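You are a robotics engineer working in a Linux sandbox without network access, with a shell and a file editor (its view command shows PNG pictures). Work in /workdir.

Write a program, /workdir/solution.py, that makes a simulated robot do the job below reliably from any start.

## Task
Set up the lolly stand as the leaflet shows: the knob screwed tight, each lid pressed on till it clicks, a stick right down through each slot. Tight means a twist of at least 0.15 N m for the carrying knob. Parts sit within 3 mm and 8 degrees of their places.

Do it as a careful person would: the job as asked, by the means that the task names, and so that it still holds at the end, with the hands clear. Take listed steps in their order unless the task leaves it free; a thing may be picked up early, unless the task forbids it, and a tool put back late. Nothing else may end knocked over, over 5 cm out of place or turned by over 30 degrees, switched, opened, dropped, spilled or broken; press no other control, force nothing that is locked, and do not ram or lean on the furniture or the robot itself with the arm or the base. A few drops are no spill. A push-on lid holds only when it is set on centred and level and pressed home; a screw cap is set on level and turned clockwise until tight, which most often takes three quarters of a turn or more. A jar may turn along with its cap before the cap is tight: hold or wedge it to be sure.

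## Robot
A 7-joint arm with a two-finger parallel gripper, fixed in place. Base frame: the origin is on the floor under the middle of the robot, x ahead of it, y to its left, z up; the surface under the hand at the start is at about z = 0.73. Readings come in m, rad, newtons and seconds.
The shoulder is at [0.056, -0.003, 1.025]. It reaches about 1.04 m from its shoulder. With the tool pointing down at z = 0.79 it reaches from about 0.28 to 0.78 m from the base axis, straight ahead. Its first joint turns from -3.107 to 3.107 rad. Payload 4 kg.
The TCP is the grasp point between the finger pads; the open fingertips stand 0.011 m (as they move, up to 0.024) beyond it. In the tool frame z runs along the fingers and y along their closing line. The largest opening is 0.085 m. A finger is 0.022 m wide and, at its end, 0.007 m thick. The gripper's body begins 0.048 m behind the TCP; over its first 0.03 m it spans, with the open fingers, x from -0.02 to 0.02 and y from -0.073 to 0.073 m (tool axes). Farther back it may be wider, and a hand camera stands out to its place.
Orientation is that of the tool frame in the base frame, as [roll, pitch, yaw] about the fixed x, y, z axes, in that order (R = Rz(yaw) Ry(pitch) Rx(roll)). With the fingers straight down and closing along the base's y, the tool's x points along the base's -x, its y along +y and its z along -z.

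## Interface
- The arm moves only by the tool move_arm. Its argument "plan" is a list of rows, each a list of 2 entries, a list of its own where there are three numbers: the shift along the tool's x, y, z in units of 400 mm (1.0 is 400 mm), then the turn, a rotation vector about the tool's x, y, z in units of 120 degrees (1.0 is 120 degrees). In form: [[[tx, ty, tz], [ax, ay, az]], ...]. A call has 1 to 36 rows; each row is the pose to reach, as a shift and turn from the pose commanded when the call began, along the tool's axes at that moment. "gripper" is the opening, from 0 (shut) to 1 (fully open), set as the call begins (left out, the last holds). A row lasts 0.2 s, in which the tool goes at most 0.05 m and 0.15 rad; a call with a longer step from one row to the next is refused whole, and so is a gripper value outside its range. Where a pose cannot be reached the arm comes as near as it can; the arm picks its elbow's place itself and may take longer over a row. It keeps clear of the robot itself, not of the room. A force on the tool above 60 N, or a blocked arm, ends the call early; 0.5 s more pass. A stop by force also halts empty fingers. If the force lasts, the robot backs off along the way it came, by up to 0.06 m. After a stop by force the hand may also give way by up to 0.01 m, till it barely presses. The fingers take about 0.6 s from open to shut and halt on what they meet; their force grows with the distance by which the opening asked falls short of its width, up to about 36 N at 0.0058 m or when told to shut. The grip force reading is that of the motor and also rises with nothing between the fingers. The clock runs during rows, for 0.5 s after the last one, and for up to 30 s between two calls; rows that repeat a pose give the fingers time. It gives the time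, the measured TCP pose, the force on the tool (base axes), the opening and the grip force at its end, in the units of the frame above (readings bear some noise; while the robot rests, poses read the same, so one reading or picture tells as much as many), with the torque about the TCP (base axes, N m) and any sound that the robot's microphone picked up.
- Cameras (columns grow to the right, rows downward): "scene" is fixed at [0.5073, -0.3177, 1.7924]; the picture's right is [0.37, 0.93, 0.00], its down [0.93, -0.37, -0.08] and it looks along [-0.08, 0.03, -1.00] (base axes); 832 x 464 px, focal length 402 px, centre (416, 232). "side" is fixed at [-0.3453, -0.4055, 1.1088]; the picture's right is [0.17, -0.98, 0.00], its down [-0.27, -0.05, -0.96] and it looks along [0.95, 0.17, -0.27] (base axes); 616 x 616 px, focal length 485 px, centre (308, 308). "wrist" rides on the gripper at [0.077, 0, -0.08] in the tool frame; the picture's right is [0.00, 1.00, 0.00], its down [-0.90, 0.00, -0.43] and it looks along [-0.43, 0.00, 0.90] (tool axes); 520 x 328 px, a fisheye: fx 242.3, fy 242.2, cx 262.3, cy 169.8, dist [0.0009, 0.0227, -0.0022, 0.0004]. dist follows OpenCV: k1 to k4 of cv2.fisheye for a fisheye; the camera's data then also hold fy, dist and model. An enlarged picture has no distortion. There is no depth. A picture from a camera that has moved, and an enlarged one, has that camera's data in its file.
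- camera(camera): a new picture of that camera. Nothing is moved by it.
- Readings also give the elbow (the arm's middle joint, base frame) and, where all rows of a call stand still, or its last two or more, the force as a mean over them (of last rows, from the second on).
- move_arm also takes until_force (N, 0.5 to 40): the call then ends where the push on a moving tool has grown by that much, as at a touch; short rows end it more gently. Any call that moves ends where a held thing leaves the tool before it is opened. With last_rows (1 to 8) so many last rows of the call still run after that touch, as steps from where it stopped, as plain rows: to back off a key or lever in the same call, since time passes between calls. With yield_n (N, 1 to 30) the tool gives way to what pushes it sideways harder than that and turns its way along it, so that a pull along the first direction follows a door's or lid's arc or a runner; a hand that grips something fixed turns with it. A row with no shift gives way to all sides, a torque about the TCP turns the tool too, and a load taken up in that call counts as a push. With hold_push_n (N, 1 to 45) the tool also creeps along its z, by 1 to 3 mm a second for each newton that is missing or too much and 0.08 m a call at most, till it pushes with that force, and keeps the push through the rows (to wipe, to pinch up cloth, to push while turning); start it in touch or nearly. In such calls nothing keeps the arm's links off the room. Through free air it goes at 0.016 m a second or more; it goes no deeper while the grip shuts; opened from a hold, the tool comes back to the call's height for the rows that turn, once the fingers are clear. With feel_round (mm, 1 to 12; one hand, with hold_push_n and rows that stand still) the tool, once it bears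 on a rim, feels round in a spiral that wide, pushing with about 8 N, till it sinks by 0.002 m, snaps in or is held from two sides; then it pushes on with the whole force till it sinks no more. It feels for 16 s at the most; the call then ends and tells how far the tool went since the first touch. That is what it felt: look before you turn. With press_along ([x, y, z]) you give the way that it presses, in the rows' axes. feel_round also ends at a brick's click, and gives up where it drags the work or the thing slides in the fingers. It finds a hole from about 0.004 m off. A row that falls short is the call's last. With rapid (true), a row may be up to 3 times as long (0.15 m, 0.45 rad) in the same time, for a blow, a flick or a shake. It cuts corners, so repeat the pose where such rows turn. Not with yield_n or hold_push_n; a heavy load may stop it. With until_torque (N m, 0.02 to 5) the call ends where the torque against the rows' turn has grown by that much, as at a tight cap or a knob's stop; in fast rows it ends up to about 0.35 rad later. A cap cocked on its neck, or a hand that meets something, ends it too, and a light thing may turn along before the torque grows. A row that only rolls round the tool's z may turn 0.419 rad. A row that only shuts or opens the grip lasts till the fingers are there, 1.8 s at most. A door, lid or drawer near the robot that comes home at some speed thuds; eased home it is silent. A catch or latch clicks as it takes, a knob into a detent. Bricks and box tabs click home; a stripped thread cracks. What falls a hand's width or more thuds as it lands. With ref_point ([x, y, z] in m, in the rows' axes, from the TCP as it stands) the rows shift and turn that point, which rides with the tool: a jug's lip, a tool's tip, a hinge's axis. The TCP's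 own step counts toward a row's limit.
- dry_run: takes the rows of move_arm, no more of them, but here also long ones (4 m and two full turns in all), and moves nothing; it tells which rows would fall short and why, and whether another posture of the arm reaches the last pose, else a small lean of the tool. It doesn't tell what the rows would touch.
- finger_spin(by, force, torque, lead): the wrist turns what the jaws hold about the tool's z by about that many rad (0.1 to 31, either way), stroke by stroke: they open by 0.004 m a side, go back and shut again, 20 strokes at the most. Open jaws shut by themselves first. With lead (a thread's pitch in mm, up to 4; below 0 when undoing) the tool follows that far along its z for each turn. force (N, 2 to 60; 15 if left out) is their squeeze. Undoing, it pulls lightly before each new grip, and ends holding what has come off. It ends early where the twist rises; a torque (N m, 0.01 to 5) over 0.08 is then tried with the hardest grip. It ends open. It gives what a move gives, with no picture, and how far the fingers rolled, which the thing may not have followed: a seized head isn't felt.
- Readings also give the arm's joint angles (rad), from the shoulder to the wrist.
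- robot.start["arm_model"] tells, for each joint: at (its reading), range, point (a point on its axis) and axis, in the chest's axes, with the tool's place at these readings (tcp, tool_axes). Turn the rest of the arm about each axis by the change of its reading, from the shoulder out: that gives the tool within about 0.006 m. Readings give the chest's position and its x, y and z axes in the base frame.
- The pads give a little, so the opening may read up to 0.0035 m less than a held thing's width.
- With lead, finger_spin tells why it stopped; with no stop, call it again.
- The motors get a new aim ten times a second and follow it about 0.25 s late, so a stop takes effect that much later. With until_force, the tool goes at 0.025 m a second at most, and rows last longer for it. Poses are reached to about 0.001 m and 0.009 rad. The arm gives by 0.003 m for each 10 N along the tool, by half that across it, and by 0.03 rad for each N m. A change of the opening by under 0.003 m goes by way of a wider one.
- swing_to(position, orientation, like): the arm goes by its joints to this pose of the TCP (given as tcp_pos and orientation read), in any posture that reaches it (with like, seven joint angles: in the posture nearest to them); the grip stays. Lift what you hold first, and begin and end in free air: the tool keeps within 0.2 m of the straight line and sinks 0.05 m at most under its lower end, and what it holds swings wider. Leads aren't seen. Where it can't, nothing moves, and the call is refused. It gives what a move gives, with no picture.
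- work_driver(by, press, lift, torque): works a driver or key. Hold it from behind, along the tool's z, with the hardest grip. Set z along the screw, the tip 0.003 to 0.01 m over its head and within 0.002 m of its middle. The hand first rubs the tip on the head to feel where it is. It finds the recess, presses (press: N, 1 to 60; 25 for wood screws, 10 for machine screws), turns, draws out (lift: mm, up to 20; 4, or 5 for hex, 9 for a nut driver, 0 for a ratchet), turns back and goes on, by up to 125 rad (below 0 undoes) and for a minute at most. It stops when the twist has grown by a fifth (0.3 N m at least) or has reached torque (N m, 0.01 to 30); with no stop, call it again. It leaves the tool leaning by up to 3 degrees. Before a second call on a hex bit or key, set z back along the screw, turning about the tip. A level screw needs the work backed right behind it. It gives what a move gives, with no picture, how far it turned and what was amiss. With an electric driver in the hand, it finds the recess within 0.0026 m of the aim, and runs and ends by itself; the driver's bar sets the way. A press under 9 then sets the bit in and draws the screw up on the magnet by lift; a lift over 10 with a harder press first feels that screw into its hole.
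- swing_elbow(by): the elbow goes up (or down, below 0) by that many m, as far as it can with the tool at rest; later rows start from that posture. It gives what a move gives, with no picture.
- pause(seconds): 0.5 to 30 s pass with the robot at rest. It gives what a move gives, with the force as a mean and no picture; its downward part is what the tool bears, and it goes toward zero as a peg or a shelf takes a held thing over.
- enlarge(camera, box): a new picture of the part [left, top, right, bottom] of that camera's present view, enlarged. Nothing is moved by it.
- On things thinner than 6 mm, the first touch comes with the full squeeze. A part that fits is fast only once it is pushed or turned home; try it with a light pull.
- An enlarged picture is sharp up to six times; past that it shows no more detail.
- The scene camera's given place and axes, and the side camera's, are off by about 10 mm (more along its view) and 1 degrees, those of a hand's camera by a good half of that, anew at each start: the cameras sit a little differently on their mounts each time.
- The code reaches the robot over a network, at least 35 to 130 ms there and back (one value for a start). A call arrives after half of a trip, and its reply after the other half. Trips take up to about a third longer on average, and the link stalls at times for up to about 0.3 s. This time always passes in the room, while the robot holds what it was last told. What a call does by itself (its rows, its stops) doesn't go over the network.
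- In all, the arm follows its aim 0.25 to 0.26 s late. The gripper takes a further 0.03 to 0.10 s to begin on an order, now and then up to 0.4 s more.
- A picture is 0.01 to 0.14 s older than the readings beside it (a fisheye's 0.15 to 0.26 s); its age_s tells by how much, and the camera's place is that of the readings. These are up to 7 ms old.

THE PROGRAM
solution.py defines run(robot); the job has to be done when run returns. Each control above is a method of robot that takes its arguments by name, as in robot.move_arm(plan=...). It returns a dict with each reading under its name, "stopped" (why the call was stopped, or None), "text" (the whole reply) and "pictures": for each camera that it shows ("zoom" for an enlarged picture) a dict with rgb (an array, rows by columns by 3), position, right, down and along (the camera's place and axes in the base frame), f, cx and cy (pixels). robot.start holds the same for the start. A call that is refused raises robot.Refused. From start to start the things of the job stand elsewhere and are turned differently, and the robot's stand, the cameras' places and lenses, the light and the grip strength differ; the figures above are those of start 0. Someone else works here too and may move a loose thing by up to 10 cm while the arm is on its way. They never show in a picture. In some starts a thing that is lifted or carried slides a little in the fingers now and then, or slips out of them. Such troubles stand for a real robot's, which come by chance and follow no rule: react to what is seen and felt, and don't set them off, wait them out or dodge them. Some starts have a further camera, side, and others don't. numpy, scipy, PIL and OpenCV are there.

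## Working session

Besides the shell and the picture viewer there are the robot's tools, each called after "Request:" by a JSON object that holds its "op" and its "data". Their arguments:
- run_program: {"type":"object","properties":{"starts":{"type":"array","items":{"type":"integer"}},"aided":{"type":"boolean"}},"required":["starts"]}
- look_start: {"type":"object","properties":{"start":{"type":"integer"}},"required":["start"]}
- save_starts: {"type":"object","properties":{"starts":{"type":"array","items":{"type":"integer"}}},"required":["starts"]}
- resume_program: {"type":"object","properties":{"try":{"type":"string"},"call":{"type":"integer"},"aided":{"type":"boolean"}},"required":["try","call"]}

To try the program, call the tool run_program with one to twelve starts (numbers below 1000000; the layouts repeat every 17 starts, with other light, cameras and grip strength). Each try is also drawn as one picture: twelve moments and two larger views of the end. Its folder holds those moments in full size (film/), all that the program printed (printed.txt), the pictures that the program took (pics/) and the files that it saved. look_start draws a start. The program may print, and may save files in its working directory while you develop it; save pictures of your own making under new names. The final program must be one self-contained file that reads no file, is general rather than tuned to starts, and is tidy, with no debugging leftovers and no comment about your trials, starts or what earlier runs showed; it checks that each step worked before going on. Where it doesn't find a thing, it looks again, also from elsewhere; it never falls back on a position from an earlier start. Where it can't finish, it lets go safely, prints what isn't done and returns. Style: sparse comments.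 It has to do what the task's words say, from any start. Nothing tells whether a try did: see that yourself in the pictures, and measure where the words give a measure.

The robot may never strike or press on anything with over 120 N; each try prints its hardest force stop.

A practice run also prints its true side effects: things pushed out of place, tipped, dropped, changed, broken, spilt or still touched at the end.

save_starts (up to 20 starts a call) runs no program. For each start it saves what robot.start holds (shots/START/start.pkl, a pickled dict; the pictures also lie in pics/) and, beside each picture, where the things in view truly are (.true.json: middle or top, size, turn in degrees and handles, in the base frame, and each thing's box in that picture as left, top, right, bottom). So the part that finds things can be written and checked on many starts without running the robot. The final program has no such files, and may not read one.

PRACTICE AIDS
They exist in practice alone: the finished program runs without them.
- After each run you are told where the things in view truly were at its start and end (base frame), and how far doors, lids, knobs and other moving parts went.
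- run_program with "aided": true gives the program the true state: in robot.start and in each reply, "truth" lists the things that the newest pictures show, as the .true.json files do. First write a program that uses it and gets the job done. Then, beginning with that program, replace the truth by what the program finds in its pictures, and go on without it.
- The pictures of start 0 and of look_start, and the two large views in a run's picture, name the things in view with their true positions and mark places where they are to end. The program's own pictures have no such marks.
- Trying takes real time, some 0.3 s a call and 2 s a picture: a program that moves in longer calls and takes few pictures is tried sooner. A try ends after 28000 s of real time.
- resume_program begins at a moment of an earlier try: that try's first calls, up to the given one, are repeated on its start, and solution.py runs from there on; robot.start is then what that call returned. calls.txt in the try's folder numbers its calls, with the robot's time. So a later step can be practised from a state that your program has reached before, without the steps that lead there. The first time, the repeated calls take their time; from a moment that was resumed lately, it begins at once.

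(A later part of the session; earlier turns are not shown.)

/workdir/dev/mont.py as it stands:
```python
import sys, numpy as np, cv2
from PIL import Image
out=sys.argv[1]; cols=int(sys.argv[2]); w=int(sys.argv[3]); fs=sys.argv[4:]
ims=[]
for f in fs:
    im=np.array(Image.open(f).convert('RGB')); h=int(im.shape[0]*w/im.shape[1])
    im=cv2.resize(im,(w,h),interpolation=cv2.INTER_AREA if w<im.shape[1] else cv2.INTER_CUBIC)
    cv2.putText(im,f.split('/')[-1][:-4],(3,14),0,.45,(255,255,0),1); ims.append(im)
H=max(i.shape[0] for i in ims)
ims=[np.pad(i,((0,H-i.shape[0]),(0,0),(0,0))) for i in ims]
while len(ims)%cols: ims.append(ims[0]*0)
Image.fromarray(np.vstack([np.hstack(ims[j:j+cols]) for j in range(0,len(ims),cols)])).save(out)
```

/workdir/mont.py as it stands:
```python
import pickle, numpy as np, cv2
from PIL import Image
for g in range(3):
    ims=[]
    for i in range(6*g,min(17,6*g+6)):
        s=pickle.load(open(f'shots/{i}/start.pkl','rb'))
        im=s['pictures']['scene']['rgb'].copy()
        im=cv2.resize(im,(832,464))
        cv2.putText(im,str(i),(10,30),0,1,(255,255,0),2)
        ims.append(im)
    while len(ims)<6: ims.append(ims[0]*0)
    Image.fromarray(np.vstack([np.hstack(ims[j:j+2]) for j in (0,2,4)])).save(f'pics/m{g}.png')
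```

```bash
cd /workdir; R=$(ls -d runs/* | tail -1); grep -vE '^ (up|over)|cam in' $R/printed.txt | cut -c1-330 | head -90; python3 dev/mont.py pics/a.png 4 420 $(ls $R/pics/*zoom.png | tail -20)
```

```text
go 182.9 [0.6381, 0.0042, 0.8751] d [-0.2 -0.5 -0.4] F [-0.1, -0.3, 0.0] M [0.01, 0.03, 0.03] w 0.0473 0.0 None {}
go 187.5 [0.6386, 0.0043, 0.8753] d [ 0.3 -0.4 -0.2] F [0.2, 0.6, 0.6] M [0.0, -0.01, 0.02] w 0.0473 0.1 None {}
grip 189.2 [0.6385, 0.0042, 0.8753] d [ 0.2 -0.5 -0.2] F [0.0, -0.5, -0.2] M [-0.01, -0.01, 0.04] w 0.0321 41.7 None {'mean force': [0.0, 0.17, 0.1]}
roll 194.3 [0.6386, 0.0058, 0.8749] d [ 0.3  1.1 -0.6] F [-2.0, 1.4, 7.4] M [-0.06, 0.17, 0.03] w 0.0321 41.8 None {}
   h -1.5010011853065277 [0.188, 0.796, 0.351, 1.255, -0.271, 1.138, -1.323]
go 195.7 [0.6389, 0.0043, 0.8689] d [ 0.3 -1.5 -6. ] F [0.4, 0.5, -0.4] M [0.0, 0.0, -0.04] w 0.0424 0.1 None {}
roll 198.8 [0.6376, 0.004, 0.8699] d [-1.  -1.8 -5. ] F [-0.6, 0.4, -0.5] M [-0.02, 0.01, -0.01] w 0.0424 0.0 None {}
   h 1.5010323335849023 [-0.419, 0.993, -0.97, 1.237, 0.808, 1.3, 0.976]
grip 200.4 [0.6386, 0.0042, 0.8701] d [1.  0.2 0.2] F [1.2, -0.1, -0.3] M [-0.05, -0.09, 0.0] w 0.0315 41.7 None {'mean force': [1.11, 0.39, 0.28]}
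roll 205.5 [0.6388, 0.0058, 0.8695] d [ 1.2  1.8 -0.4] F [-1.2, 0.6, 7.4] M [0.13, -0.16, 0.06] w 0.0315 41.9 None {}
   h -1.4989999999999999 [-0.096, 0.805, -0.202, 1.243, 0.161, 1.112, -1.616]
go 207.2 [0.6382, 0.0042, 0.8647] d [-0.6 -1.6 -4.8] F [-1.3, -0.6, -0.7] M [0.02, 0.05, 0.01] w 0.0433 0.1 None {}
roll 210.4 [0.6383, 0.0041, 0.8649] d [-0.5 -1.7 -4.6] F [-0.1, -0.5, -0.7] M [0.02, -0.02, 0.01] w 0.0433 0.1 None {}
   h 1.4989968146922514 [-0.496, 1.176, -1.335, 1.23, 1.121, 1.497, 0.829]
grip 212.0 [0.6386, 0.0043, 0.8648] d [ 0.3  0.2 -0.1] F [-0.6, 0.7, 0.3] M [-0.01, 0.01, -0.02] w 0.0314 41.1 None {'mean force': [0.08, 0.19, 0.28]}
roll 217.1 [0.6386, 0.0055, 0.8643] d [ 0.3  1.4 -0.6] F [-0.8, 1.0, 7.2] M [-0.02, 0.13, 0.01] w 0.0314 41.8 None {}
   h -1.5059968146922507 [-0.302, 0.89, -0.646, 1.244, 0.536, 1.173, -1.871]
go 218.8 [0.638, 0.0042, 0.859] d [-0.6 -1.3 -5.3] F [0.3, -0.3, 0.4] M [0.01, 0.02, 0.0] w 0.0426 0.1 None {}
roll 222.2 [0.6383, 0.0041, 0.8593] d [-0.3 -1.4 -5. ] F [0.6, 0.6, -0.2] M [0.01, 0.02, -0.01] w 0.0426 0.1 None {}
   h 1.4980011853065278 [-0.485, 1.136, -1.243, 1.241, 1.051, 1.431, 0.853]
grip 224.1 [0.638, 0.004, 0.8589] d [-0.3 -0.1 -0.4] F [1.9, 0.1, 0.1] M [-0.02, -0.05, -0.05] w 0.0311 41.8 None {'mean force': [1.77, 0.13, 0.09]}
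roll 225.3 [0.6378, 0.004, 0.8588] d [-0.5 -0.1 -0.5] F [0.0, -0.2, -0.6] M [-0.04, 0.01, -0.04] w 0.0311 41.5 stopped in row 2: the torque grew by the amount asked; the commanded pose is now the measured one {'stopped in row 2': 'the torque grew by the amount asked; the commanded pose is now the measured one'}
   h 1.2650047779576417 [-0.476, 1.108, -1.189, 1.243, 1.007, 1.398, 0.641]
push 227.1 [0.6378, 0.004, 0.8588] d [0. 0. 0.] F [-3.7, -1.2, 14.5] M [0.04, 0.19, 0.0] w 0.0311 42.1 None {'mean force': [-3.78, -1.49, 14.6]}
roll 229.9 [0.6377, 0.004, 0.8588] d [-0.1  0.   0. ] F [0.2, -0.8, 0.8] M [-0.1, 0.03, 0.03] w 0.0311 42.5 stopped in row 5: the torque grew by the amount asked; the commanded pose is now the measured one {'stopped in row 5': 'the torque grew by the amount asked; the commanded pose is now the measured one'}
   h 1.1570031853077491 [-0.471, 1.096, -1.161, 1.244, 0.983, 1.381, 0.543]
pause 230.9 [0.6377, 0.004, 0.8588] d [0. 0. 0.] F [-0.7, -0.4, 0.0] M [0.02, 0.05, -0.02] w 0.0311 41.9 None {'mean force': [-0.09, -0.5, 0.21]}
roll 232.1 [0.6377, 0.004, 0.8588] d [0. 0. 0.] F [0.4, -0.7, -0.2] M [-0.02, -0.03, -0.08] w 0.0311 41.5 stopped in row 3: the torque grew by the amount asked; the commanded pose is now the measured one {'stopped in row 3': 'the torque grew by the amount asked; the commanded pose is now the measured one'}
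   h 1.1450031853077496 [-0.471, 1.093, -1.154, 1.244, 0.976, 1.377, 0.532]
pause 233.2 [0.6377, 0.004, 0.8588] d [0. 0. 0.] F [-0.2, 0.1, -0.4] M [0.04, 0.01, -0.08] w 0.0311 41.6 None {'mean force': [-0.31, -0.21, -0.29]}
roll 234.2 [0.6376, 0.004, 0.8588] d [-0.1  0.   0. ] F [0.4, -0.3, -0.8] M [0.03, -0.03, -0.14] w 0.0311 41.6 stopped in row 3: the torque grew by the amount asked; the commanded pose is now the measured one {'stopped in row 3': 'the torque grew by the amount asked; the commanded pose is now the measured one'}
   h 1.1270031853077498 [-0.469, 1.087, -1.147, 1.244, 0.969, 1.372, 0.518]
pause 235.3 [0.6376, 0.004, 0.8588] d [0. 0. 0.] F [1.2, -0.2, -0.3] M [-0.03, 0.03, -0.04] w 0.0311 42.0 None {'mean force': [-0.19, -0.22, 0.07]}
grip 236.8 [0.6376, 0.0041, 0.8588] d [0.  0.1 0. ] F [-0.9, 0.7, 0.1] M [0.02, -0.01, 0.0] w 0.0447 0.1 None {'mean force': [-0.01, 0.14, 0.34]}
go 237.8 [0.6382, 0.0043, 0.8994] d [0.6 0.2 0.6] F [0.0, -0.4, -0.2] M [0.02, 0.01, 0.0] w 0.0447 0.1 None {}
go 240.5 [0.6381, 0.0045, 0.8985] d [ 0.5  0.4 -0.3] F [0.2, -0.8, 0.0] M [0.0, 0.0, 0.06] w 0.0447 0.1 None {}
go 241.5 [0.6381, 0.0045, 0.8986] d [ 0.5  0.4 -0.2] F [-0.7, -0.1, -0.6] M [-0.01, -0.02, -0.05] w 0.0489 0.0 None {'mean force': [0.39, -0.25, -0.08]}
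go 245.8 [0.5887, -0.1755, 0.851] d [ 1.7  0.2 -0.1] F [0.1, 0.6, -0.3] M [0.0, 0.0, 0.0] w 0.0489 0.1 None {'mean force': [0.2, -0.27, -0.67]}
go 247.7 [0.5883, -0.1755, 0.8107] d [ 1.3  0.2 -0.4] F [-0.1, -0.3, -0.1] M [0.02, 0.02, 0.01] w 0.0489 0.1 None {}
grip 249.6 [0.5884, -0.1757, 0.8111] d [1.4 0.  0. ] F [-0.3, 1.6, -0.9] M [-0.02, 0.01, 0.01] w 0.0368 41.5 None {'mean force': [0.2, -0.11, 0.03]}
go 250.6 [0.588, -0.1758, 0.8505] d [ 1.  -0.1 -0.6] F [-0.3, 0.5, -0.2] M [0.0, 0.02, -0.02] w 0.0368 41.6 None {}
go 255.2 [0.5796, -0.0064, 0.8858] d [ 0.8  0.1 -0.3] F [1.0, 0.1, -0.2] M [-0.03, 0.02, 0.0] w 0.036 41.9 None {'mean force': [0.36, 0.06, -0.99]}
go 257.1 [0.5791, -0.0062, 0.8259] d [ 0.3  0.3 -0.2] F [0.1, -0.4, -0.6] M [-0.03, -0.02, -0.03] w 0.036 42.2 None {}
mould down 258.8 [0.5791, -0.007, 0.8201] d [ 0.3 -0.5  7. ] F [0.1, -0.2, 0.9] M [0.02, -0.03, -0.01] w 0.036 41.7 stopped in row 5: the force on the tool changed by as much as was asked; the commanded pose now lies on the row's line, as far along as the tool got {'stopped in row 5': "the force on the tool changed by as much as
grip 260.3 [0.5791, -0.0069, 0.8202] d [0.  0.1 0.1] F [0.5, 1.4, 0.7] M [-0.03, 0.01, 0.0] w 0.0458 0.1 None {'mean force': [-0.15, -0.09, 0.04]}
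go 261.3 [0.5781, -0.0067, 0.8599] d [-1.   0.3 -0.2] F [0.9, -0.6, 0.2] M [0.0, 0.01, 0.02] w 0.0458 0.0 None {}
go 262.5 [0.5784, -0.0068, 0.86] d [-0.7  0.2 -0.1] F [0.0, 0.5, 0.2] M [0.02, 0.01, -0.02] w 0.0558 0.1 None {'mean force': [-0.09, 0.0, -0.06]}
go 268.2 [0.4427, 0.3141, 0.793] d [-0.9 -0.3 -0.6] F [-0.5, -0.2, -0.5] M [-0.04, -0.02, 0.01] w 0.0558 0.0 None {'mean force': [-0.02, 0.2, -0.57]}
go 270.1 [0.4439, 0.3144, 0.7528] d [ 0.3  0.  -0.8] F [0.0, -0.7, 0.5] M [-0.01, -0.02, 0.0] w 0.0558 0.0 None {}
grip 271.8 [0.444, 0.3144, 0.7531] d [ 0.4  0.  -0.5] F [0.0, 0.0, -0.9] M [0.02, 0.0, 0.0] w 0.0436 41.4 None {'mean force': [0.25, 0.37, 0.13]}
go 272.8 [0.4436, 0.3151, 0.7939] d [0.  0.7 0.3] F [-0.1, -0.1, 0.1] M [0.0, -0.01, 0.01] w 0.0436 41.8 None {}
go 278.8 [0.5776, -0.0063, 0.8733] d [-1.2  0.2 -0.3] F [-0.5, 0.2, -0.1] M [-0.01, -0.02, 0.01] w 0.0436 41.6 None {'mean force': [-0.08, -0.07, -0.65]}
go 280.2 [0.5783, -0.0058, 0.8407] d [-0.5  0.7 -0.9] F [0.6, 0.2, -0.8] M [-0.01, -0.03, 0.04] w 0.0436 41.9 None {}
lid down 281.9 [0.579, -0.0055, 0.8356] d [ 0.2  1.  12. ] F [0.3, 0.4, -0.6] M [0.02, -0.01, -0.02] w 0.0436 41.7 stopped in row 6: the force on the tool changed by as much as was asked; the commanded pose now lies on the row's line, as far along as the tool got {'stopped in row 6': "the force on the tool changed by as much as 
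press 283.0 [0.5787, -0.0066, 0.8347] d [-0.3 -1.1  0.3] F [0.4, -0.2, -0.8] M [0.01, -0.04, 0.01] w 0.0436 42.5 None {}
press 284.0 [0.5787, -0.0062, 0.8334] d [-0.3 -0.7  0.2] F [0.7, -0.6, -0.8] M [-0.02, -0.03, 0.01] w 0.0436 41.6 None {}
press 285.0 [0.5789, -0.0062, 0.8324] d [-0.1 -0.7  0.4] F [0.2, -0.9, 0.5] M [0.0, -0.01, 0.0] w 0.0436 41.3 None {}
press 285.9 [0.5789, -0.0063, 0.8312] d [-0.1 -0.8  0.4] F [-0.6, 0.0, -0.2] M [0.04, 0.04, 0.0] w 0.0436 41.5 None {}
press 286.9 [0.5788, -0.0064, 0.8303] d [-0.2 -0.9  0.7] F [0.1, -0.7, -0.4] M [0.0, 0.02, 0.0] w 0.0436 41.3 None {}
press 287.9 [0.5787, -0.0064, 0.829] d [-0.3 -0.9  0.6] F [0.2, -0.5, 0.2] M [-0.01, 0.03, -0.02] w 0.0436 41.0 None {}
press 288.9 [0.5789, -0.0063, 0.8279] d [-0.1 -0.8  0.7] F [-1.7, -0.5, -0.3] M [-0.02, 0.04, 0.01] w 0.0436 41.1 None {}
press 289.9 [0.5786, -0.0062, 0.8271] d [-0.4 -0.7  1.1] F [-0.3, -0.1, 1.2] M [-0.02, 0.02, -0.02] w 0.0436 41.6 None {}
press 290.8 [0.5786, -0.0062, 0.8269] d [-0.4 -0.7  2.1] F [0.7, -1.5, 2.1] M [-0.02, -0.05, 0.01] w 0.0436 41.6 None {}
press 291.8 [0.5783, -0.0064, 0.8259] d [-0.7 -0.9  2.3] F [-2.6, -0.9, 4.8] M [-0.05, 0.01, -0.02] w 0.0436 41.8 None {'heard': 'snap'}
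press 292.8 [0.5783, -0.0064, 0.8259] d [-0.7 -0.9  3.5] F [-3.8, -1.1, 7.3] M [-0.1, 0.03, 0.01] w 0.0436 41.6 None {}
press 293.8 [0.5783, -0.0064, 0.8258] d [-0.7 -0.9  4.6] F [-4.4, -0.9, 8.0] M [-0.1, 0.05, -0.04] w 0.0436 42.3 None {}
press 294.8 [0.5783, -0.0064, 0.8258] d [-0.7 -0.9  5.8] F [-4.9, -1.8, 10.3] M [-0.06, 0.1, 0.01] w 0.0436 41.4 None {}
press 295.7 [0.5784, -0.0064, 0.8258] d [-0.6 -0.9  7. ] F [-5.1, -1.9, 12.1] M [-0.08, 0.09, 0.0] w 0.0436 41.4 None {}
time: 295.7
tcp_pos: [0.5784, -0.0064, 0.8258]
orientation: [-3.14, -0.002, 0.195]
ft_force: [-5.1, -1.9, 12.1]
moment: [-0.08, 0.09, 0.0]
width: 0.0436
grasp_force: 41.4
joint angles: [-0.524, 0.96, -0.962, 1.527, 0.846, 1.11, -0.435]
elbow: [0.3519, -0.1773, 1.2693]
joints allow a turn about the tool's z of: [4.014, -3.665]
chest position: [-0.0003, 0.0002, 1.0248]
chest axes: [[1.0, 0.0, 0.0003], [0.0, 1.0, 0.0], [-0.0003, 0.0, 1.0]]
go 296.6 [0.5784, -0.0065, 0.8259] d [-0.6 -1.   1.1] F [-1.8, -1.7, 2.8] M [-0.05, 0.0, 0.0] w 0.0436 41.6 None {}
grip 298.6 [0.579, -0.0062, 0.8261] d [0.6 0.3 0.2] F [-0.1, -0.3, 0.3] M [-0.02, -0.01, -0.01] w 0.0548 0.0 None {'mean force': [0.02, 0.06, -0.06]}
go 299.6 [0.579, -0.0066, 0.8764] d [ 0.6 -0.1  0.5] F [-0.5, -0.2, -0.3] M [0.0, -0.01, 0.02] w 0.0548 0.1 None {}
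go 300.9 [0.5797, -0.0058, 0.8763] d [1.3 0.7 0.4] F [0.2, 1.0, 0.1] M [-0.02, -0.01, 0.01] w 0.0144 0.0 None {'mean force': [0.02, 0.04, -0.22]}
go 305.2 [0.7226, -0.1721, 0.8957] d [-0.3 -0.6 -0.5] F [0.5, 0.9, 0.9] M [-0.01, -0.02, 0.01] w 0.0144 0.1 None {'mean force': [-0.03, -0.11, -0.89]}
go 307.1 [0.7225, -0.1719, 0.8561] d [-0.4 -0.4 -0.1] F [-0.4, 0.5, -0.3] M [0.03, 0.01, -0.01] w 0.0144 0.0 None {}
grip 308.8 [0.7225, -0.1718, 0.8562] d [-0.4 -0.3  0. ] F [0.6, 0.1, 1.2] M [0.01, -0.01, 0.0] w 0.0023 34.7 None {'mean force': [-0.05, 0.07, 0.2]}
go 309.9 [0.7223, -0.171, 0.9057] d [-0.6  0.5 -0.5] F [0.1, -0.7, 0.1] M [-0.02, 0.02, 0.0] w 0.0023 35.1 None {}
go 314.3 [0.5759, -0.0058, 0.9682] d [-0.3  0.7  0. ] F [0.4, -0.7, 0.7] M [-0.02, 0.01, 0.01] w 0.0023 35.0 None {'mean force': [-0.06, 0.1, -0.26]}
stick down 320.7 [0.5763, -0.0062, 0.8599] d [ 0.1  0.3 11.7] F [0.3, -0.5, 0.8] M [0.01, 0.06, 0.03] w 0.0023 35.8 stopped in row 29: the force on the tool changed by as much as was asked; the commanded pose now lies on the row's line, as far along as the tool got {'stopped in row 29': "the force on the tool changed by as much 
```

View /workdir/pics/a.png

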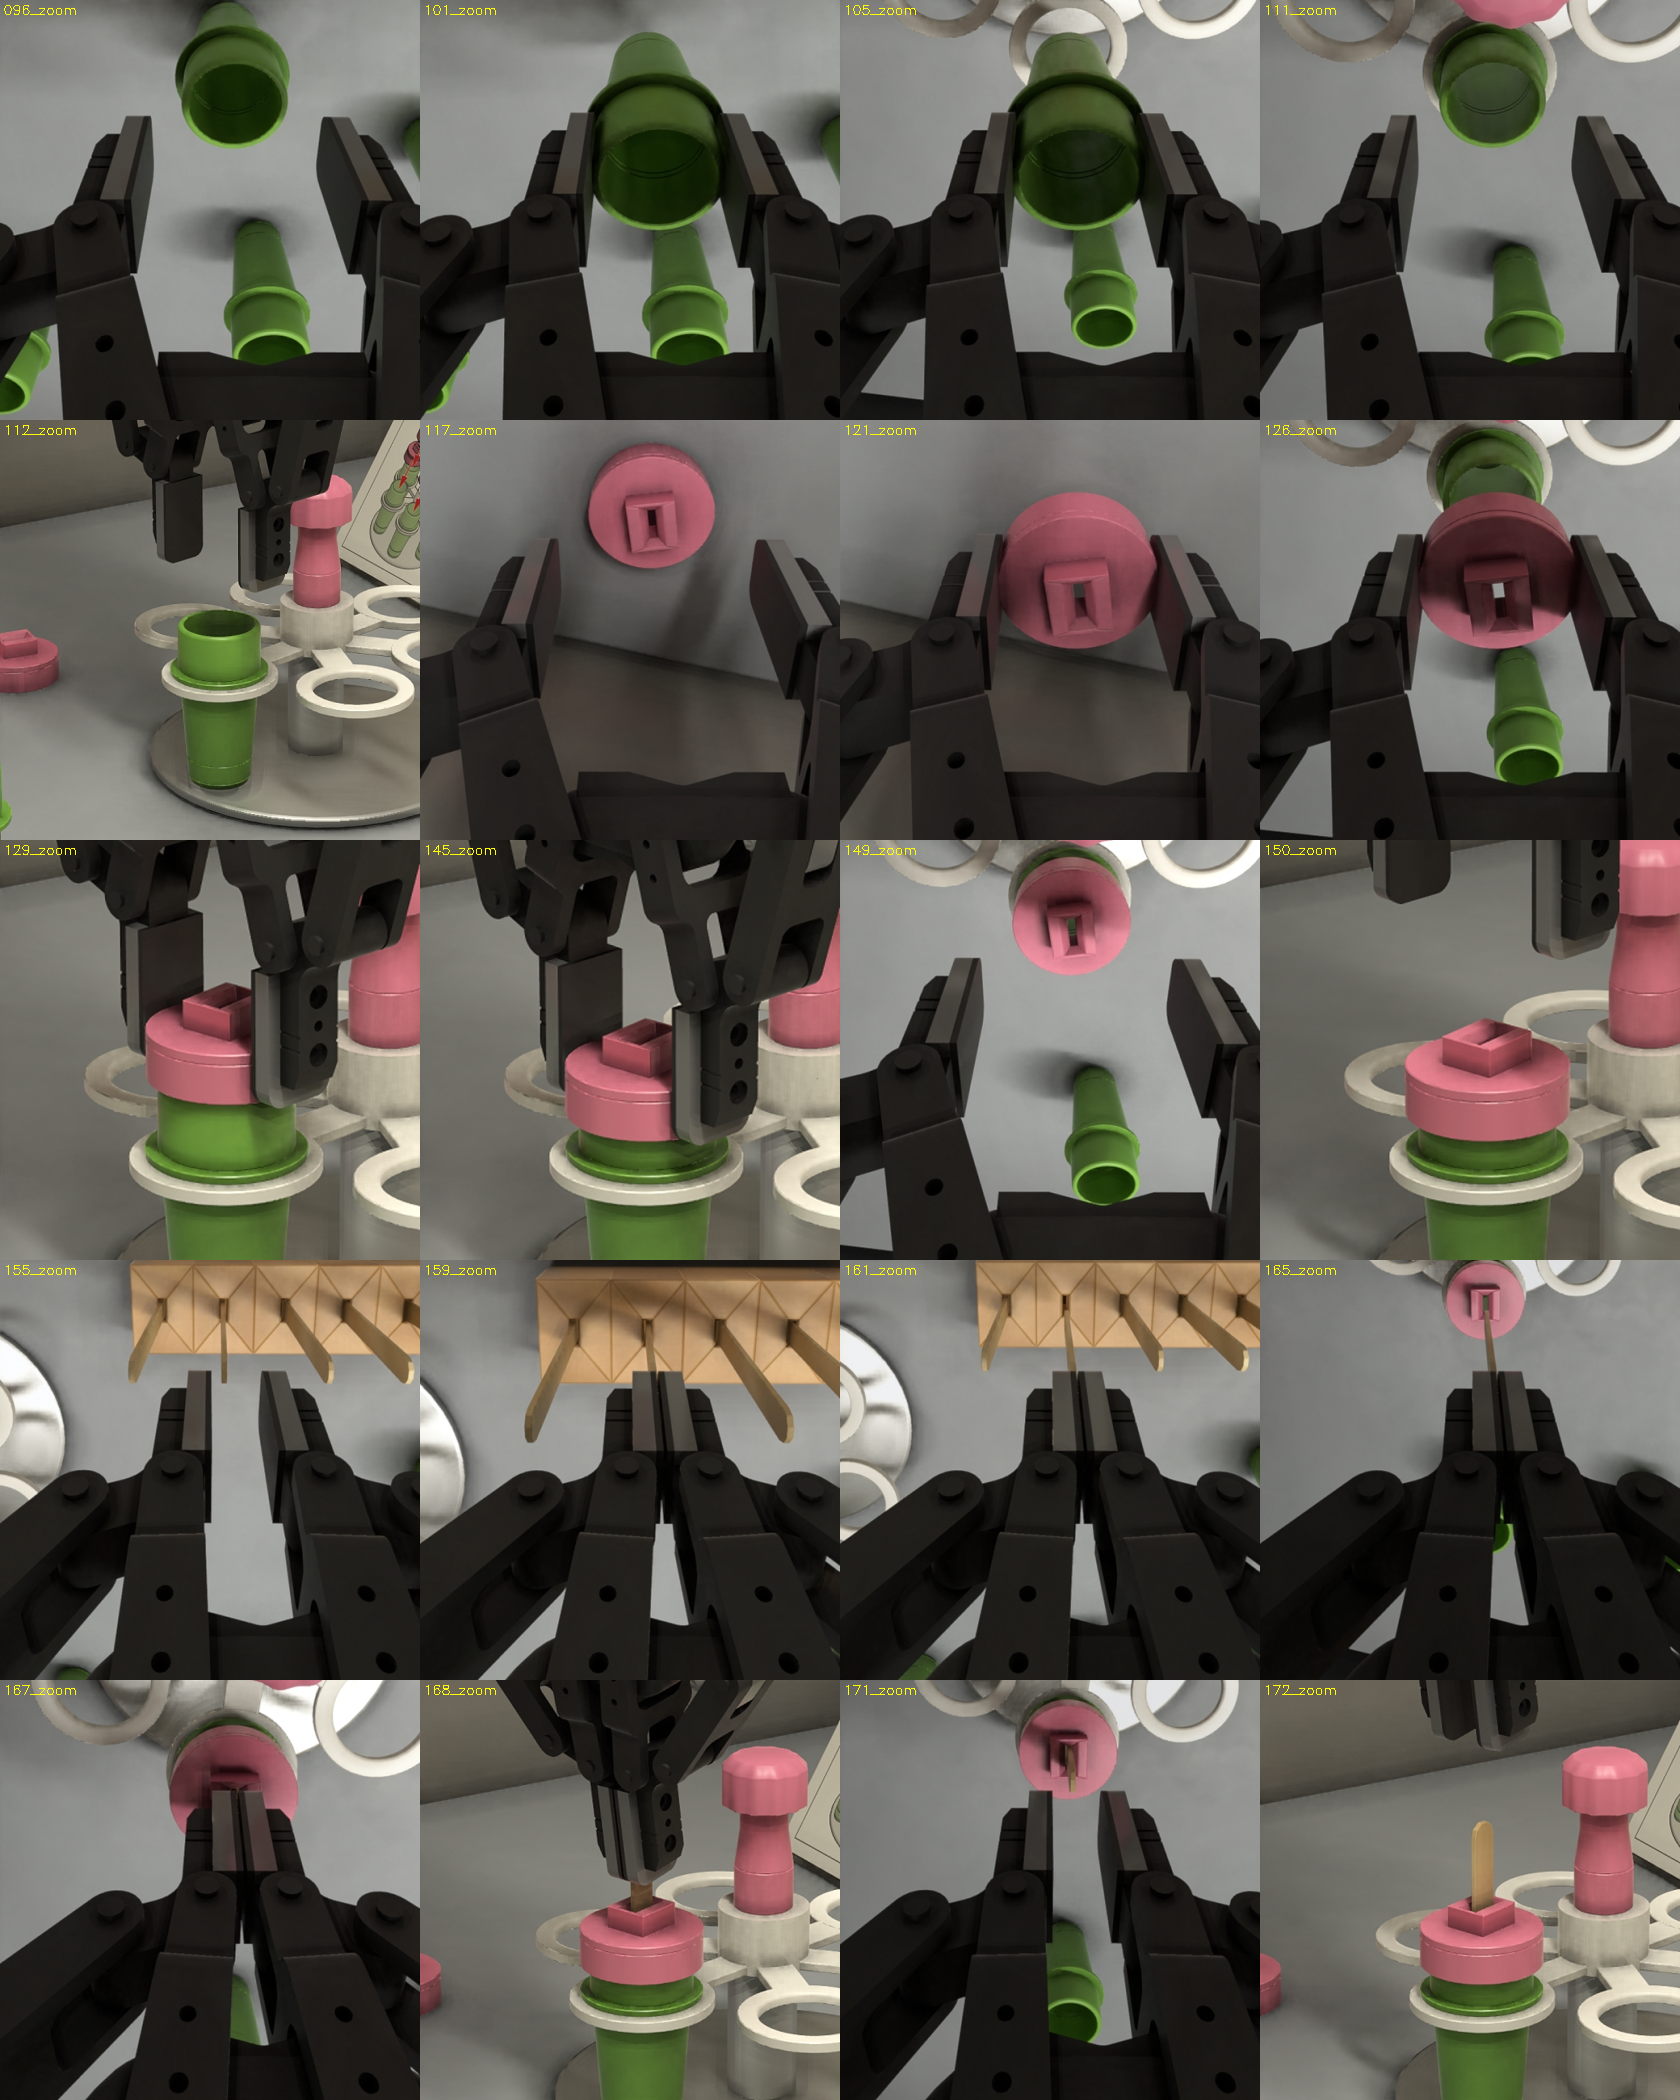

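```bash
cd /workdir; ls; ls dev runs; wc -l dev/*.py solution.py; cat dev/lib1.py dev/geo0.py
```

```text
dev
dump.py
dump2.py
mont.py
pics
runs
shots
solution.py
start0
dev:
geo.pkl
geo0.py
hand0.py
lib0.py
lib1.py
mont.py
room0.py

runs:
002_start4
003_start4
004_start4
005_start4
006_start4
007_start4
008_start4
  130 dev/geo0.py
   25 dev/hand0.py
   43 dev/lib0.py
   35 dev/lib1.py
   12 dev/mont.py
   24 dev/room0.py
   78 solution.py
  347 total
import numpy as np, pickle
from scipy.spatial.transform import Rotation as Rot
np.set_printoptions(precision=4,suppress=True,linewidth=200)
def orient(yaw,tilt=0):
    return Rot.from_euler('z',yaw).as_matrix()@Rot.from_euler('y',-tilt).as_matrix()@np.diag([1.,-1,-1])
def tip(w): return .024-.0571*(1-np.sqrt(1-np.clip((w/2-.0042)/.0571,-1,1)**2))
class A:
    def __init__(s,robot):
        s.rb=robot; s.r=robot.start; s.sync()
    def sync(s):
        r=s.r; s.p=np.array(r['tcp_pos']); s.R=Rot.from_euler('xyz',r['orientation']).as_matrix()
        y=s.R[:,1]; h=np.arctan2(y[0],-y[1]); g=np.arctan2(s.p[1],s.p[0]-.06)+r['joint angles'][6]
        s.h=g+(h-g+np.pi)%(2*np.pi)-np.pi; s.t=np.arcsin(s.R[2,0])
    def show(s,tag,r):
        s.r=r; print(tag,r['time'],r['tcp_pos'],'d',np.round((r['tcp_pos']-s.p)*1e3,1),'F',r['ft_force'],'M',r['moment'],'w',r['width'],r['grasp_force'],r['stopped'],{k:v for k,v in r.items() if k not in('stopped','text','time','tcp_pos','orientation','ft_force','moment','width','grasp_force','joint angles','elbow','chest position','chest axes','truth','pictures',"joints allow a turn about the tool's z of")})
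    def go(s,p,h=None,t=None,step=.035,hold=0,tag='go',**kw):
        h=s.h if h is None else h; t=s.t if t is None else t; p=np.array(p,float)
        n=int(max(1,np.ceil(np.linalg.norm(p-s.p)/step),np.ceil(np.hypot(h-s.h,t-s.t)/.125)))
        rows=[]
        for k in list(range(1,n+1))+[n]*hold:
            f=k/n; R=orient(s.h+(h-s.h)*f,s.t+(t-s.t)*f)
            rows.append([list(s.R.T@(p-s.p)*f/.4),list(Rot.from_matrix(s.R.T@R).as_rotvec()/np.radians(120))])
        r=s.rb.move_arm(plan=rows,**kw); s.p=p; s.R=R; s.h=h; s.t=t; s.show(tag,r)
        if r['stopped']: s.sync()
        return r
    def grip(s,w): return s.go(s.p,hold=4,gripper=w/.085,tag='grip')
    def via(s,p,h,t,z=.97):
        s.go([*s.p[:2],max(z,s.p[2])],tag=' up'); s.go([p[0],p[1],z],h,t,tag=' over'); s.go(p,hold=2)
    def look(s,box=(172,140,352,320)):
        z=s.rb.enlarge(camera='wrist',box=list(box))['pictures']['zoom']
        Rc=np.array([z['right'],z['down'],z['along']]).T
        print('   cam in cmd',s.R.T@(z['position']-s.p),s.R.T@Rc[:,2],s.R.T@Rc[:,0])
    def side(s,X,h=50):
        p=s.rb.start['pictures']['side']; d=np.array(X)-p['position']; u,v=p['cx']+p['f']*(d@p['right'])/(d@p['along']), p['cy']+p['f']*(d@p['down'])/(d@p['along'])
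        s.rb.enlarge(camera='side',box=[int(u-h),int(v-h),int(u+h),int(v+h)])
import pickle, numpy as np, cv2, sys
from scipy.spatial.transform import Rotation as Rot
from scipy.optimize import least_squares
from scipy.ndimage import map_coordinates
from PIL import Image
np.set_printoptions(precision=4,suppress=True,linewidth=160)
class View:
    def __init__(s,p):
        s.rgb=p['rgb']; s.p0=np.array(p['position']); u,_,vt=np.linalg.svd(np.array([p['right'],p['down'],p['along']]).T); s.R0=u@vt
        s.f=p['f']; s.c=np.array([p['cx'],p['cy']])
        im=cv2.GaussianBlur(s.rgb.astype(np.float32),(0,0),.8); r,g,b=im[...,0],im[...,1],im[...,2]
        s.ch={'L':im.mean(2),'G':g-b,'P':r-g}
    def pose(s,m): return s.p0+s.R0@m[:3], s.R0@Rot.from_rotvec(m[3:6]).as_matrix()
    def proj(s,P,m):
        p,R=s.pose(m); d=(P-p)@R
        return s.c-.5+s.f*(1+m[6])*d[:,:2]/d[:,2:], d[:,2]
def circ(r,z,n=48,c=(0,0),out=1,ch='L',pol=0,rho=0):
    a=(np.arange(n)+.5)*2*np.pi/n; e=np.c_[np.cos(a),np.sin(a),0*a]
    return dict(P=e*r+[c[0],c[1],z],T=np.c_[-e[:,1],e[:,0],0*a],N=e*out,ch=[ch]*n,pol=np.full(n,pol),rho=np.full(n,rho,float))
def seg(A,B,N,n=6,ch='L',pol=0):
    A,B=np.array(A,float),np.array(B,float); t=(np.arange(n)[:,None]+1)/(n+1)
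    return dict(P=A+(B-A)*t,T=np.tile((B-A)/np.linalg.norm(B-A),(n,1)),N=np.tile(N,(n,1)),ch=[ch]*n,pol=np.full(n,pol),rho=np.zeros(n))
def sides(r0,z0,r1,z1,eye,ch,pol,n=6):
    a=np.arctan2(eye[1],eye[0]); d=np.hypot(*eye[:2]); k=(r1-r0)/(z1-z0); c=np.clip((r0+k*(eye[2]-z0))/d,-.999,.999); o=[]
    for s in(1,-1):
        b=a+s*np.arccos(c); e=np.array([np.cos(b),np.sin(b),0])
        o.append(seg(e*r0+[0,0,z0],e*r1+[0,0,z1],e,n,ch,pol))
    return o
def poly(V,z,out=1,n=6,**k):
    o=[]
    for A,B in zip(V,np.roll(V,-1,0)):
        t=(B-A)/np.linalg.norm(B-A); o.append(seg([*A,z],[*B,z],np.array([t[1],-t[0],0])*out,n,**k))
    return o
def hexa(af): a=np.radians(30+60*np.arange(6)); return np.c_[np.cos(a),np.sin(a)]*af/np.sqrt(3)
def cat(L): return {k:np.concatenate([l[k] for l in L]) for k in L[0]}
def hidden(P,eye,prof,down=False):
    zs,rs=np.array(prof).T; d=eye-P; d/=np.linalg.norm(d,axis=1)[:,None]
    t=np.arange(.0012,.12,.0007)[None,:,None]*(-1 if down else 1); Q=P[:,None]+d[:,None]*t
    return (np.hypot(Q[...,0],Q[...,1])<np.interp(Q[...,2],zs,rs,left=0,right=0)-.0002).any(1)
def sil(e,eye,prof): return ~hidden(e['P'],eye,prof)&~hidden(e['P'],eye,prof,True)
G=dict(hR=.062,hro=.026,hri=.019,hz=.004,hubr=.017,hubz=.022,hex=.017,
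 mb=.0135,mr1=.018,mf=.022,mfz=.053,mt=.0173,mtz=.0738,mrho=.0012,mu=.0185,
 lr=.022,lz=.0135,lbx=.0105,lby=.0075,lbz=.022,
 kr=.011,kz1=.016,kr2=.008,kh=.0155,khz0=.04,khz1=.054,kt=.012,ktz=.058,
 br=.078,bz=.004,pr=.013,pz=.0565,phex=.016,phz=.075,sr=.003,sz=.094)
def model(kind,g,eye):
    if kind=='holder':
        L=[]
        for k in range(6):
            c=g['hR']*np.array([np.cos(k*np.pi/3),np.sin(k*np.pi/3)])
            L+=[circ(g['hro'],g['hz'],32,c,1,'L',1),circ(g['hri'],g['hz'],24,c,-1,'L',1)]
        e=cat(L); d=eye-e['P']; v=((d*e['N']).sum(1)<0)&((np.hypot(*e['P'][:,:2].T)>g['hR']-.0225))
        e2=cat([circ(g['hubr'],g['hubz'])]+poly(hexa(g['hex']),g['hubz'],-1,pol=1))
        return cat([e,e2]),np.r_[v,np.ones(len(e2['P']),bool)]
    if kind=='mould':
        prof=[(0,g['mb']),(g['mfz']-.0015,g['mr1']),(g['mfz']-.001,g['mf']),(g['mfz']+.001,g['mf']),(g['mfz']+.0015,g['mu']),(g['mtz'],g['mu']),(.075,g['mt'])]
        e=cat([circ(g['mb'],0,ch='G',pol=1),circ(g['mf']-.001,g['mfz'],ch='G',pol=1,rho=.001),circ(g['mt'],g['mtz'],ch='G',pol=1,rho=g['mrho'])]+sides(g['mb'],0,g['mr1'],g['mfz'],eye,'G',1,12)+sides(g['mu'],g['mfz'],g['mu'],g['mtz'],eye,'G',1))
        Q=e['P']+e['N']*e['rho'][:,None]
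        v=~hidden(Q,eye,prof)&~hidden(Q,eye,prof,True); v[96:144]=(((eye-e['P'])*e['N']).sum(1)<0)[96:144]&(np.hypot(*eye[:2])>.08)
        e2=circ(g['mt'],g['mtz'],out=-1,pol=1,rho=g['mrho'])
        return cat([e,e2]),np.r_[v,np.ones(48,bool)]
    if kind=='lid':
        prof=[(0,g['lr']),(g['lz'],g['lr'])]
        e=cat([circ(g['lr'],0,ch='P',pol=1),circ(g['lr'],g['lz'],ch='P',pol=1)]+sides(g['lr'],0,g['lr'],g['lz'],eye,'P',1,4)); v=sil(e,eye,prof)
        e1=circ(g['lr'],g['lz'],pol=1); v1=((eye-e1['P'])*e1['N']).sum(1)>.03
        x,y=g['lbx'],g['lby']; e2=cat(poly(np.array([[x,y],[-x,y],[-x,-y],[x,-y]]),g['lbz']))
        return cat([e,e1,e2]),np.r_[v,v1,np.ones(24,bool)]
    if kind=='knob':
        prof=[(0,g['kr']),(g['kz1'],g['kr']),(g['khz0']-.0002,g['kr2']),(g['khz0'],g['kh']),(g['khz1'],g['kh']),(g['ktz'],g['kt'])]
        k=dict(ch='P',pol=1)
        e=cat([circ(g['kr'],0,**k),circ(g['kh'],g['khz0'],**k),circ(g['kh'],g['khz1'],**k),circ(g['kt'],g['ktz'],**k)]+sides(g['kr'],0,g['kr'],g['kz1'],eye,'P',1)+sides(g['kr'],g['kz1'],g['kr2'],g['khz0'],eye,'P',1)+sides(g['kh'],g['khz0'],g['kh'],g['khz1'],eye,'P',1))
        return e,sil(e,eye,prof)
    if kind=='base':
        prof=[(0,g['br']),(g['bz'],g['br']),(g['bz']+.0002,g['pr']),(g['pz'],g['pr']),(g['pz']+.0002,.0095),(g['phz'],.0095),(g['phz']+.003,.004),(g['sz'],.004)]
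        e=cat([circ(g['br'],g['bz'],96),circ(g['pr'],g['pz']),circ(g['sr'],g['sz'],16)]+poly(hexa(g['phex']),g['phz'],n=4)+sides(g['pr'],.005,g['pr'],g['pz'],eye,'L',0,10))
        v=~hidden(e['P']+e['N']*.0005,eye,prof); v[160:184]=((eye-e['P'])*e['N']).sum(1)[160:184]<.0; v[144:160]=True; v[:96]&=((eye-e['P'])*e['N']).sum(1)[:96]<0
        return e,v
def place(e,o):
    R=Rot.from_euler('z',o[3]).as_matrix(); return e['P']@R.T+o[:3],e['T']@R.T,e['N']@R.T
def eyeof(v,m,o): return Rot.from_euler('z',-o[3]).apply(v.pose(m)[0]-o[:3])
def image_edges(v,m,e,o):
    P,T,N=place(e,o); u,d=v.proj(P,m); t=v.proj(P+T*1e-4,m)[0]-u; n=np.c_[t[:,1],-t[:,0]]; n/=np.linalg.norm(n,axis=1)[:,None]
    n*=np.sign(((v.proj(P+N*1e-4,m)[0]-u)*n).sum(1))[:,None]
    return u+n*(e['rho']*v.f/d)[:,None],n
def profiles(v,e,u,n,w):
    t=np.arange(-w-1,w+2); X=u[:,None]+n[:,None]*t[None,:,None]; I=np.zeros(X.shape[:2])
    for c in set(e['ch']):
        k=e['ch']==c; I[k]=map_coordinates(v.ch[c],[X[k,:,1],X[k,:,0]],order=1,mode='nearest')
    g=(I[:,:-2]-I[:,2:])/2; return np.where(e['pol'][:,None]>0,g,abs(g))
def match(v,e,u,n,w):
    g=profiles(v,e,u,n,w); i=np.clip((g*np.exp(-.5*(np.arange(-w,w+1)/w)**2)).argmax(1),1,2*w-1); r=np.arange(len(g))
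    a,b,c=g[r,i-1],g[r,i],g[r,i+1]; d=np.clip((a-c)/(2*(a-2*b+c)-1e-6),-1,1)
    ok=(b>1.5)&(b>=a)&(b>=c)&(u>3).all(1)&(u<516).all(1)
    return u+n*(i-w+d)[:,None],ok
def shift(v,e,vis,u,n,w):
    S=np.zeros((2*w+1,2*w+1)); ww=int(w*1.5); g=np.clip(profiles(v,e,u,n,ww),0,8)[vis]; y,x=np.mgrid[-w:w+1,-w:w+1]
    for gi,ni in zip(g,n[vis]): S+=gi[np.clip(np.round(x*ni[0]+y*ni[1]).astype(int)+ww,0,2*ww)]
    k=np.unravel_index(S.argmax(),S.shape); return np.array([k[1]-w,k[0]-w])
if __name__=='__main__':
    L=pickle.load(open('runs/004_start4/log.pkl','rb'))
    kind={'base':'base','post':'base','holder':'holder','hub':'holder','knob':'knob','lid':'lid','mould':'mould'}
    obs=[(View(l['pic']),kind[l['tag']],i) for i,l in enumerate(L[:40]) if l['tag'] in kind]
    O=dict(base=[.639,.005,.73,np.radians(-109)],holder=[.725,.258,.73,np.radians(-60)],knob=[.472,.073,.73,0],lid=[.443,.314,.73,np.radians(113)],mould=[.587,-.176,.73,0]); O={k:np.array(v) for k,v in O.items()}
    m=np.array([-.0087,.0038,-.0143,.0058,.0063,-.01,0]); g=dict(G); gk=list(G); ok_=list(O)
    def unpack(x):
        return x[:7],{k:np.array([x[8+3*i],x[9+3*i],x[7],x[10+3*i]]) for i,k in enumerate(ok_)},dict(zip(gk,x[23:]))
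    x0=np.r_[m,.73,np.concatenate([O[k][[0,1,3]] for k in ok_]),[G[k] for k in gk]]; x=x0.copy()
    for it,w in enumerate((8,8,8,6,5,4,3,3)):
        m,O,g=unpack(x); data=[]
        for v,k,i in obs:
            e,vis=model(k,g,eyeof(v,m,O[k])); u,n=image_edges(v,m,e,O[k])
            if it<2: u=u+shift(v,e,vis,u,n,6)
            q,ok=match(v,e,u,n,w); data.append((q,n,ok&vis,eyeof(v,m,O[k])))
        def res(x,split=False):
            m,O,g=unpack(x); r=[]
            for (v,k,i),(q,n,ok,eye) in zip(obs,data):
                e=model2(k,g,eye); r.append(((image_edges(v,m,e,O[k])[0]-q)*n).sum(1)[ok])
            return r if split else np.r_[np.concatenate(r),(x-x0)[23:]*np.array([1e6 if k in('hR','lr','lbz','ktz','hubz','br') else 300 for k in gk]),x[6]*1e5]
        def model2(k,g,eye):
            global hidden
            h=hidden; hidden=lambda P,*a:np.zeros(len(P),bool); e=model(k,g,eye)[0]; hidden=h; return e
        x=least_squares(res,x,loss='soft_l1',f_scale=.5,x_scale=1e-3,max_nfev=8).x
        print(it,x[:8],np.median(abs(res(x))),flush=True)
    m,O,g=unpack(x); print(O); print({k:round(v*1e3,2) for k,v in g.items()})
    print([(i,round(float(np.median(abs(r))),2)) for (v,k,i),r in zip(obs,res(x,True))])
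    for v,k,i in obs:
        e,vis=model(k,g,eyeof(v,m,O[k])); u,n=image_edges(v,m,e,O[k]); im=v.rgb.copy()
        for p in u[vis]: cv2.circle(im,tuple((p*16).astype(int)),20,(0,0,255),-1,cv2.LINE_AA,4)
        Image.fromarray(im).save(f'pics/d4/o{i:02d}.png')
    pickle.dump((m,O,g),open('dev/geo.pkl','wb'))
```

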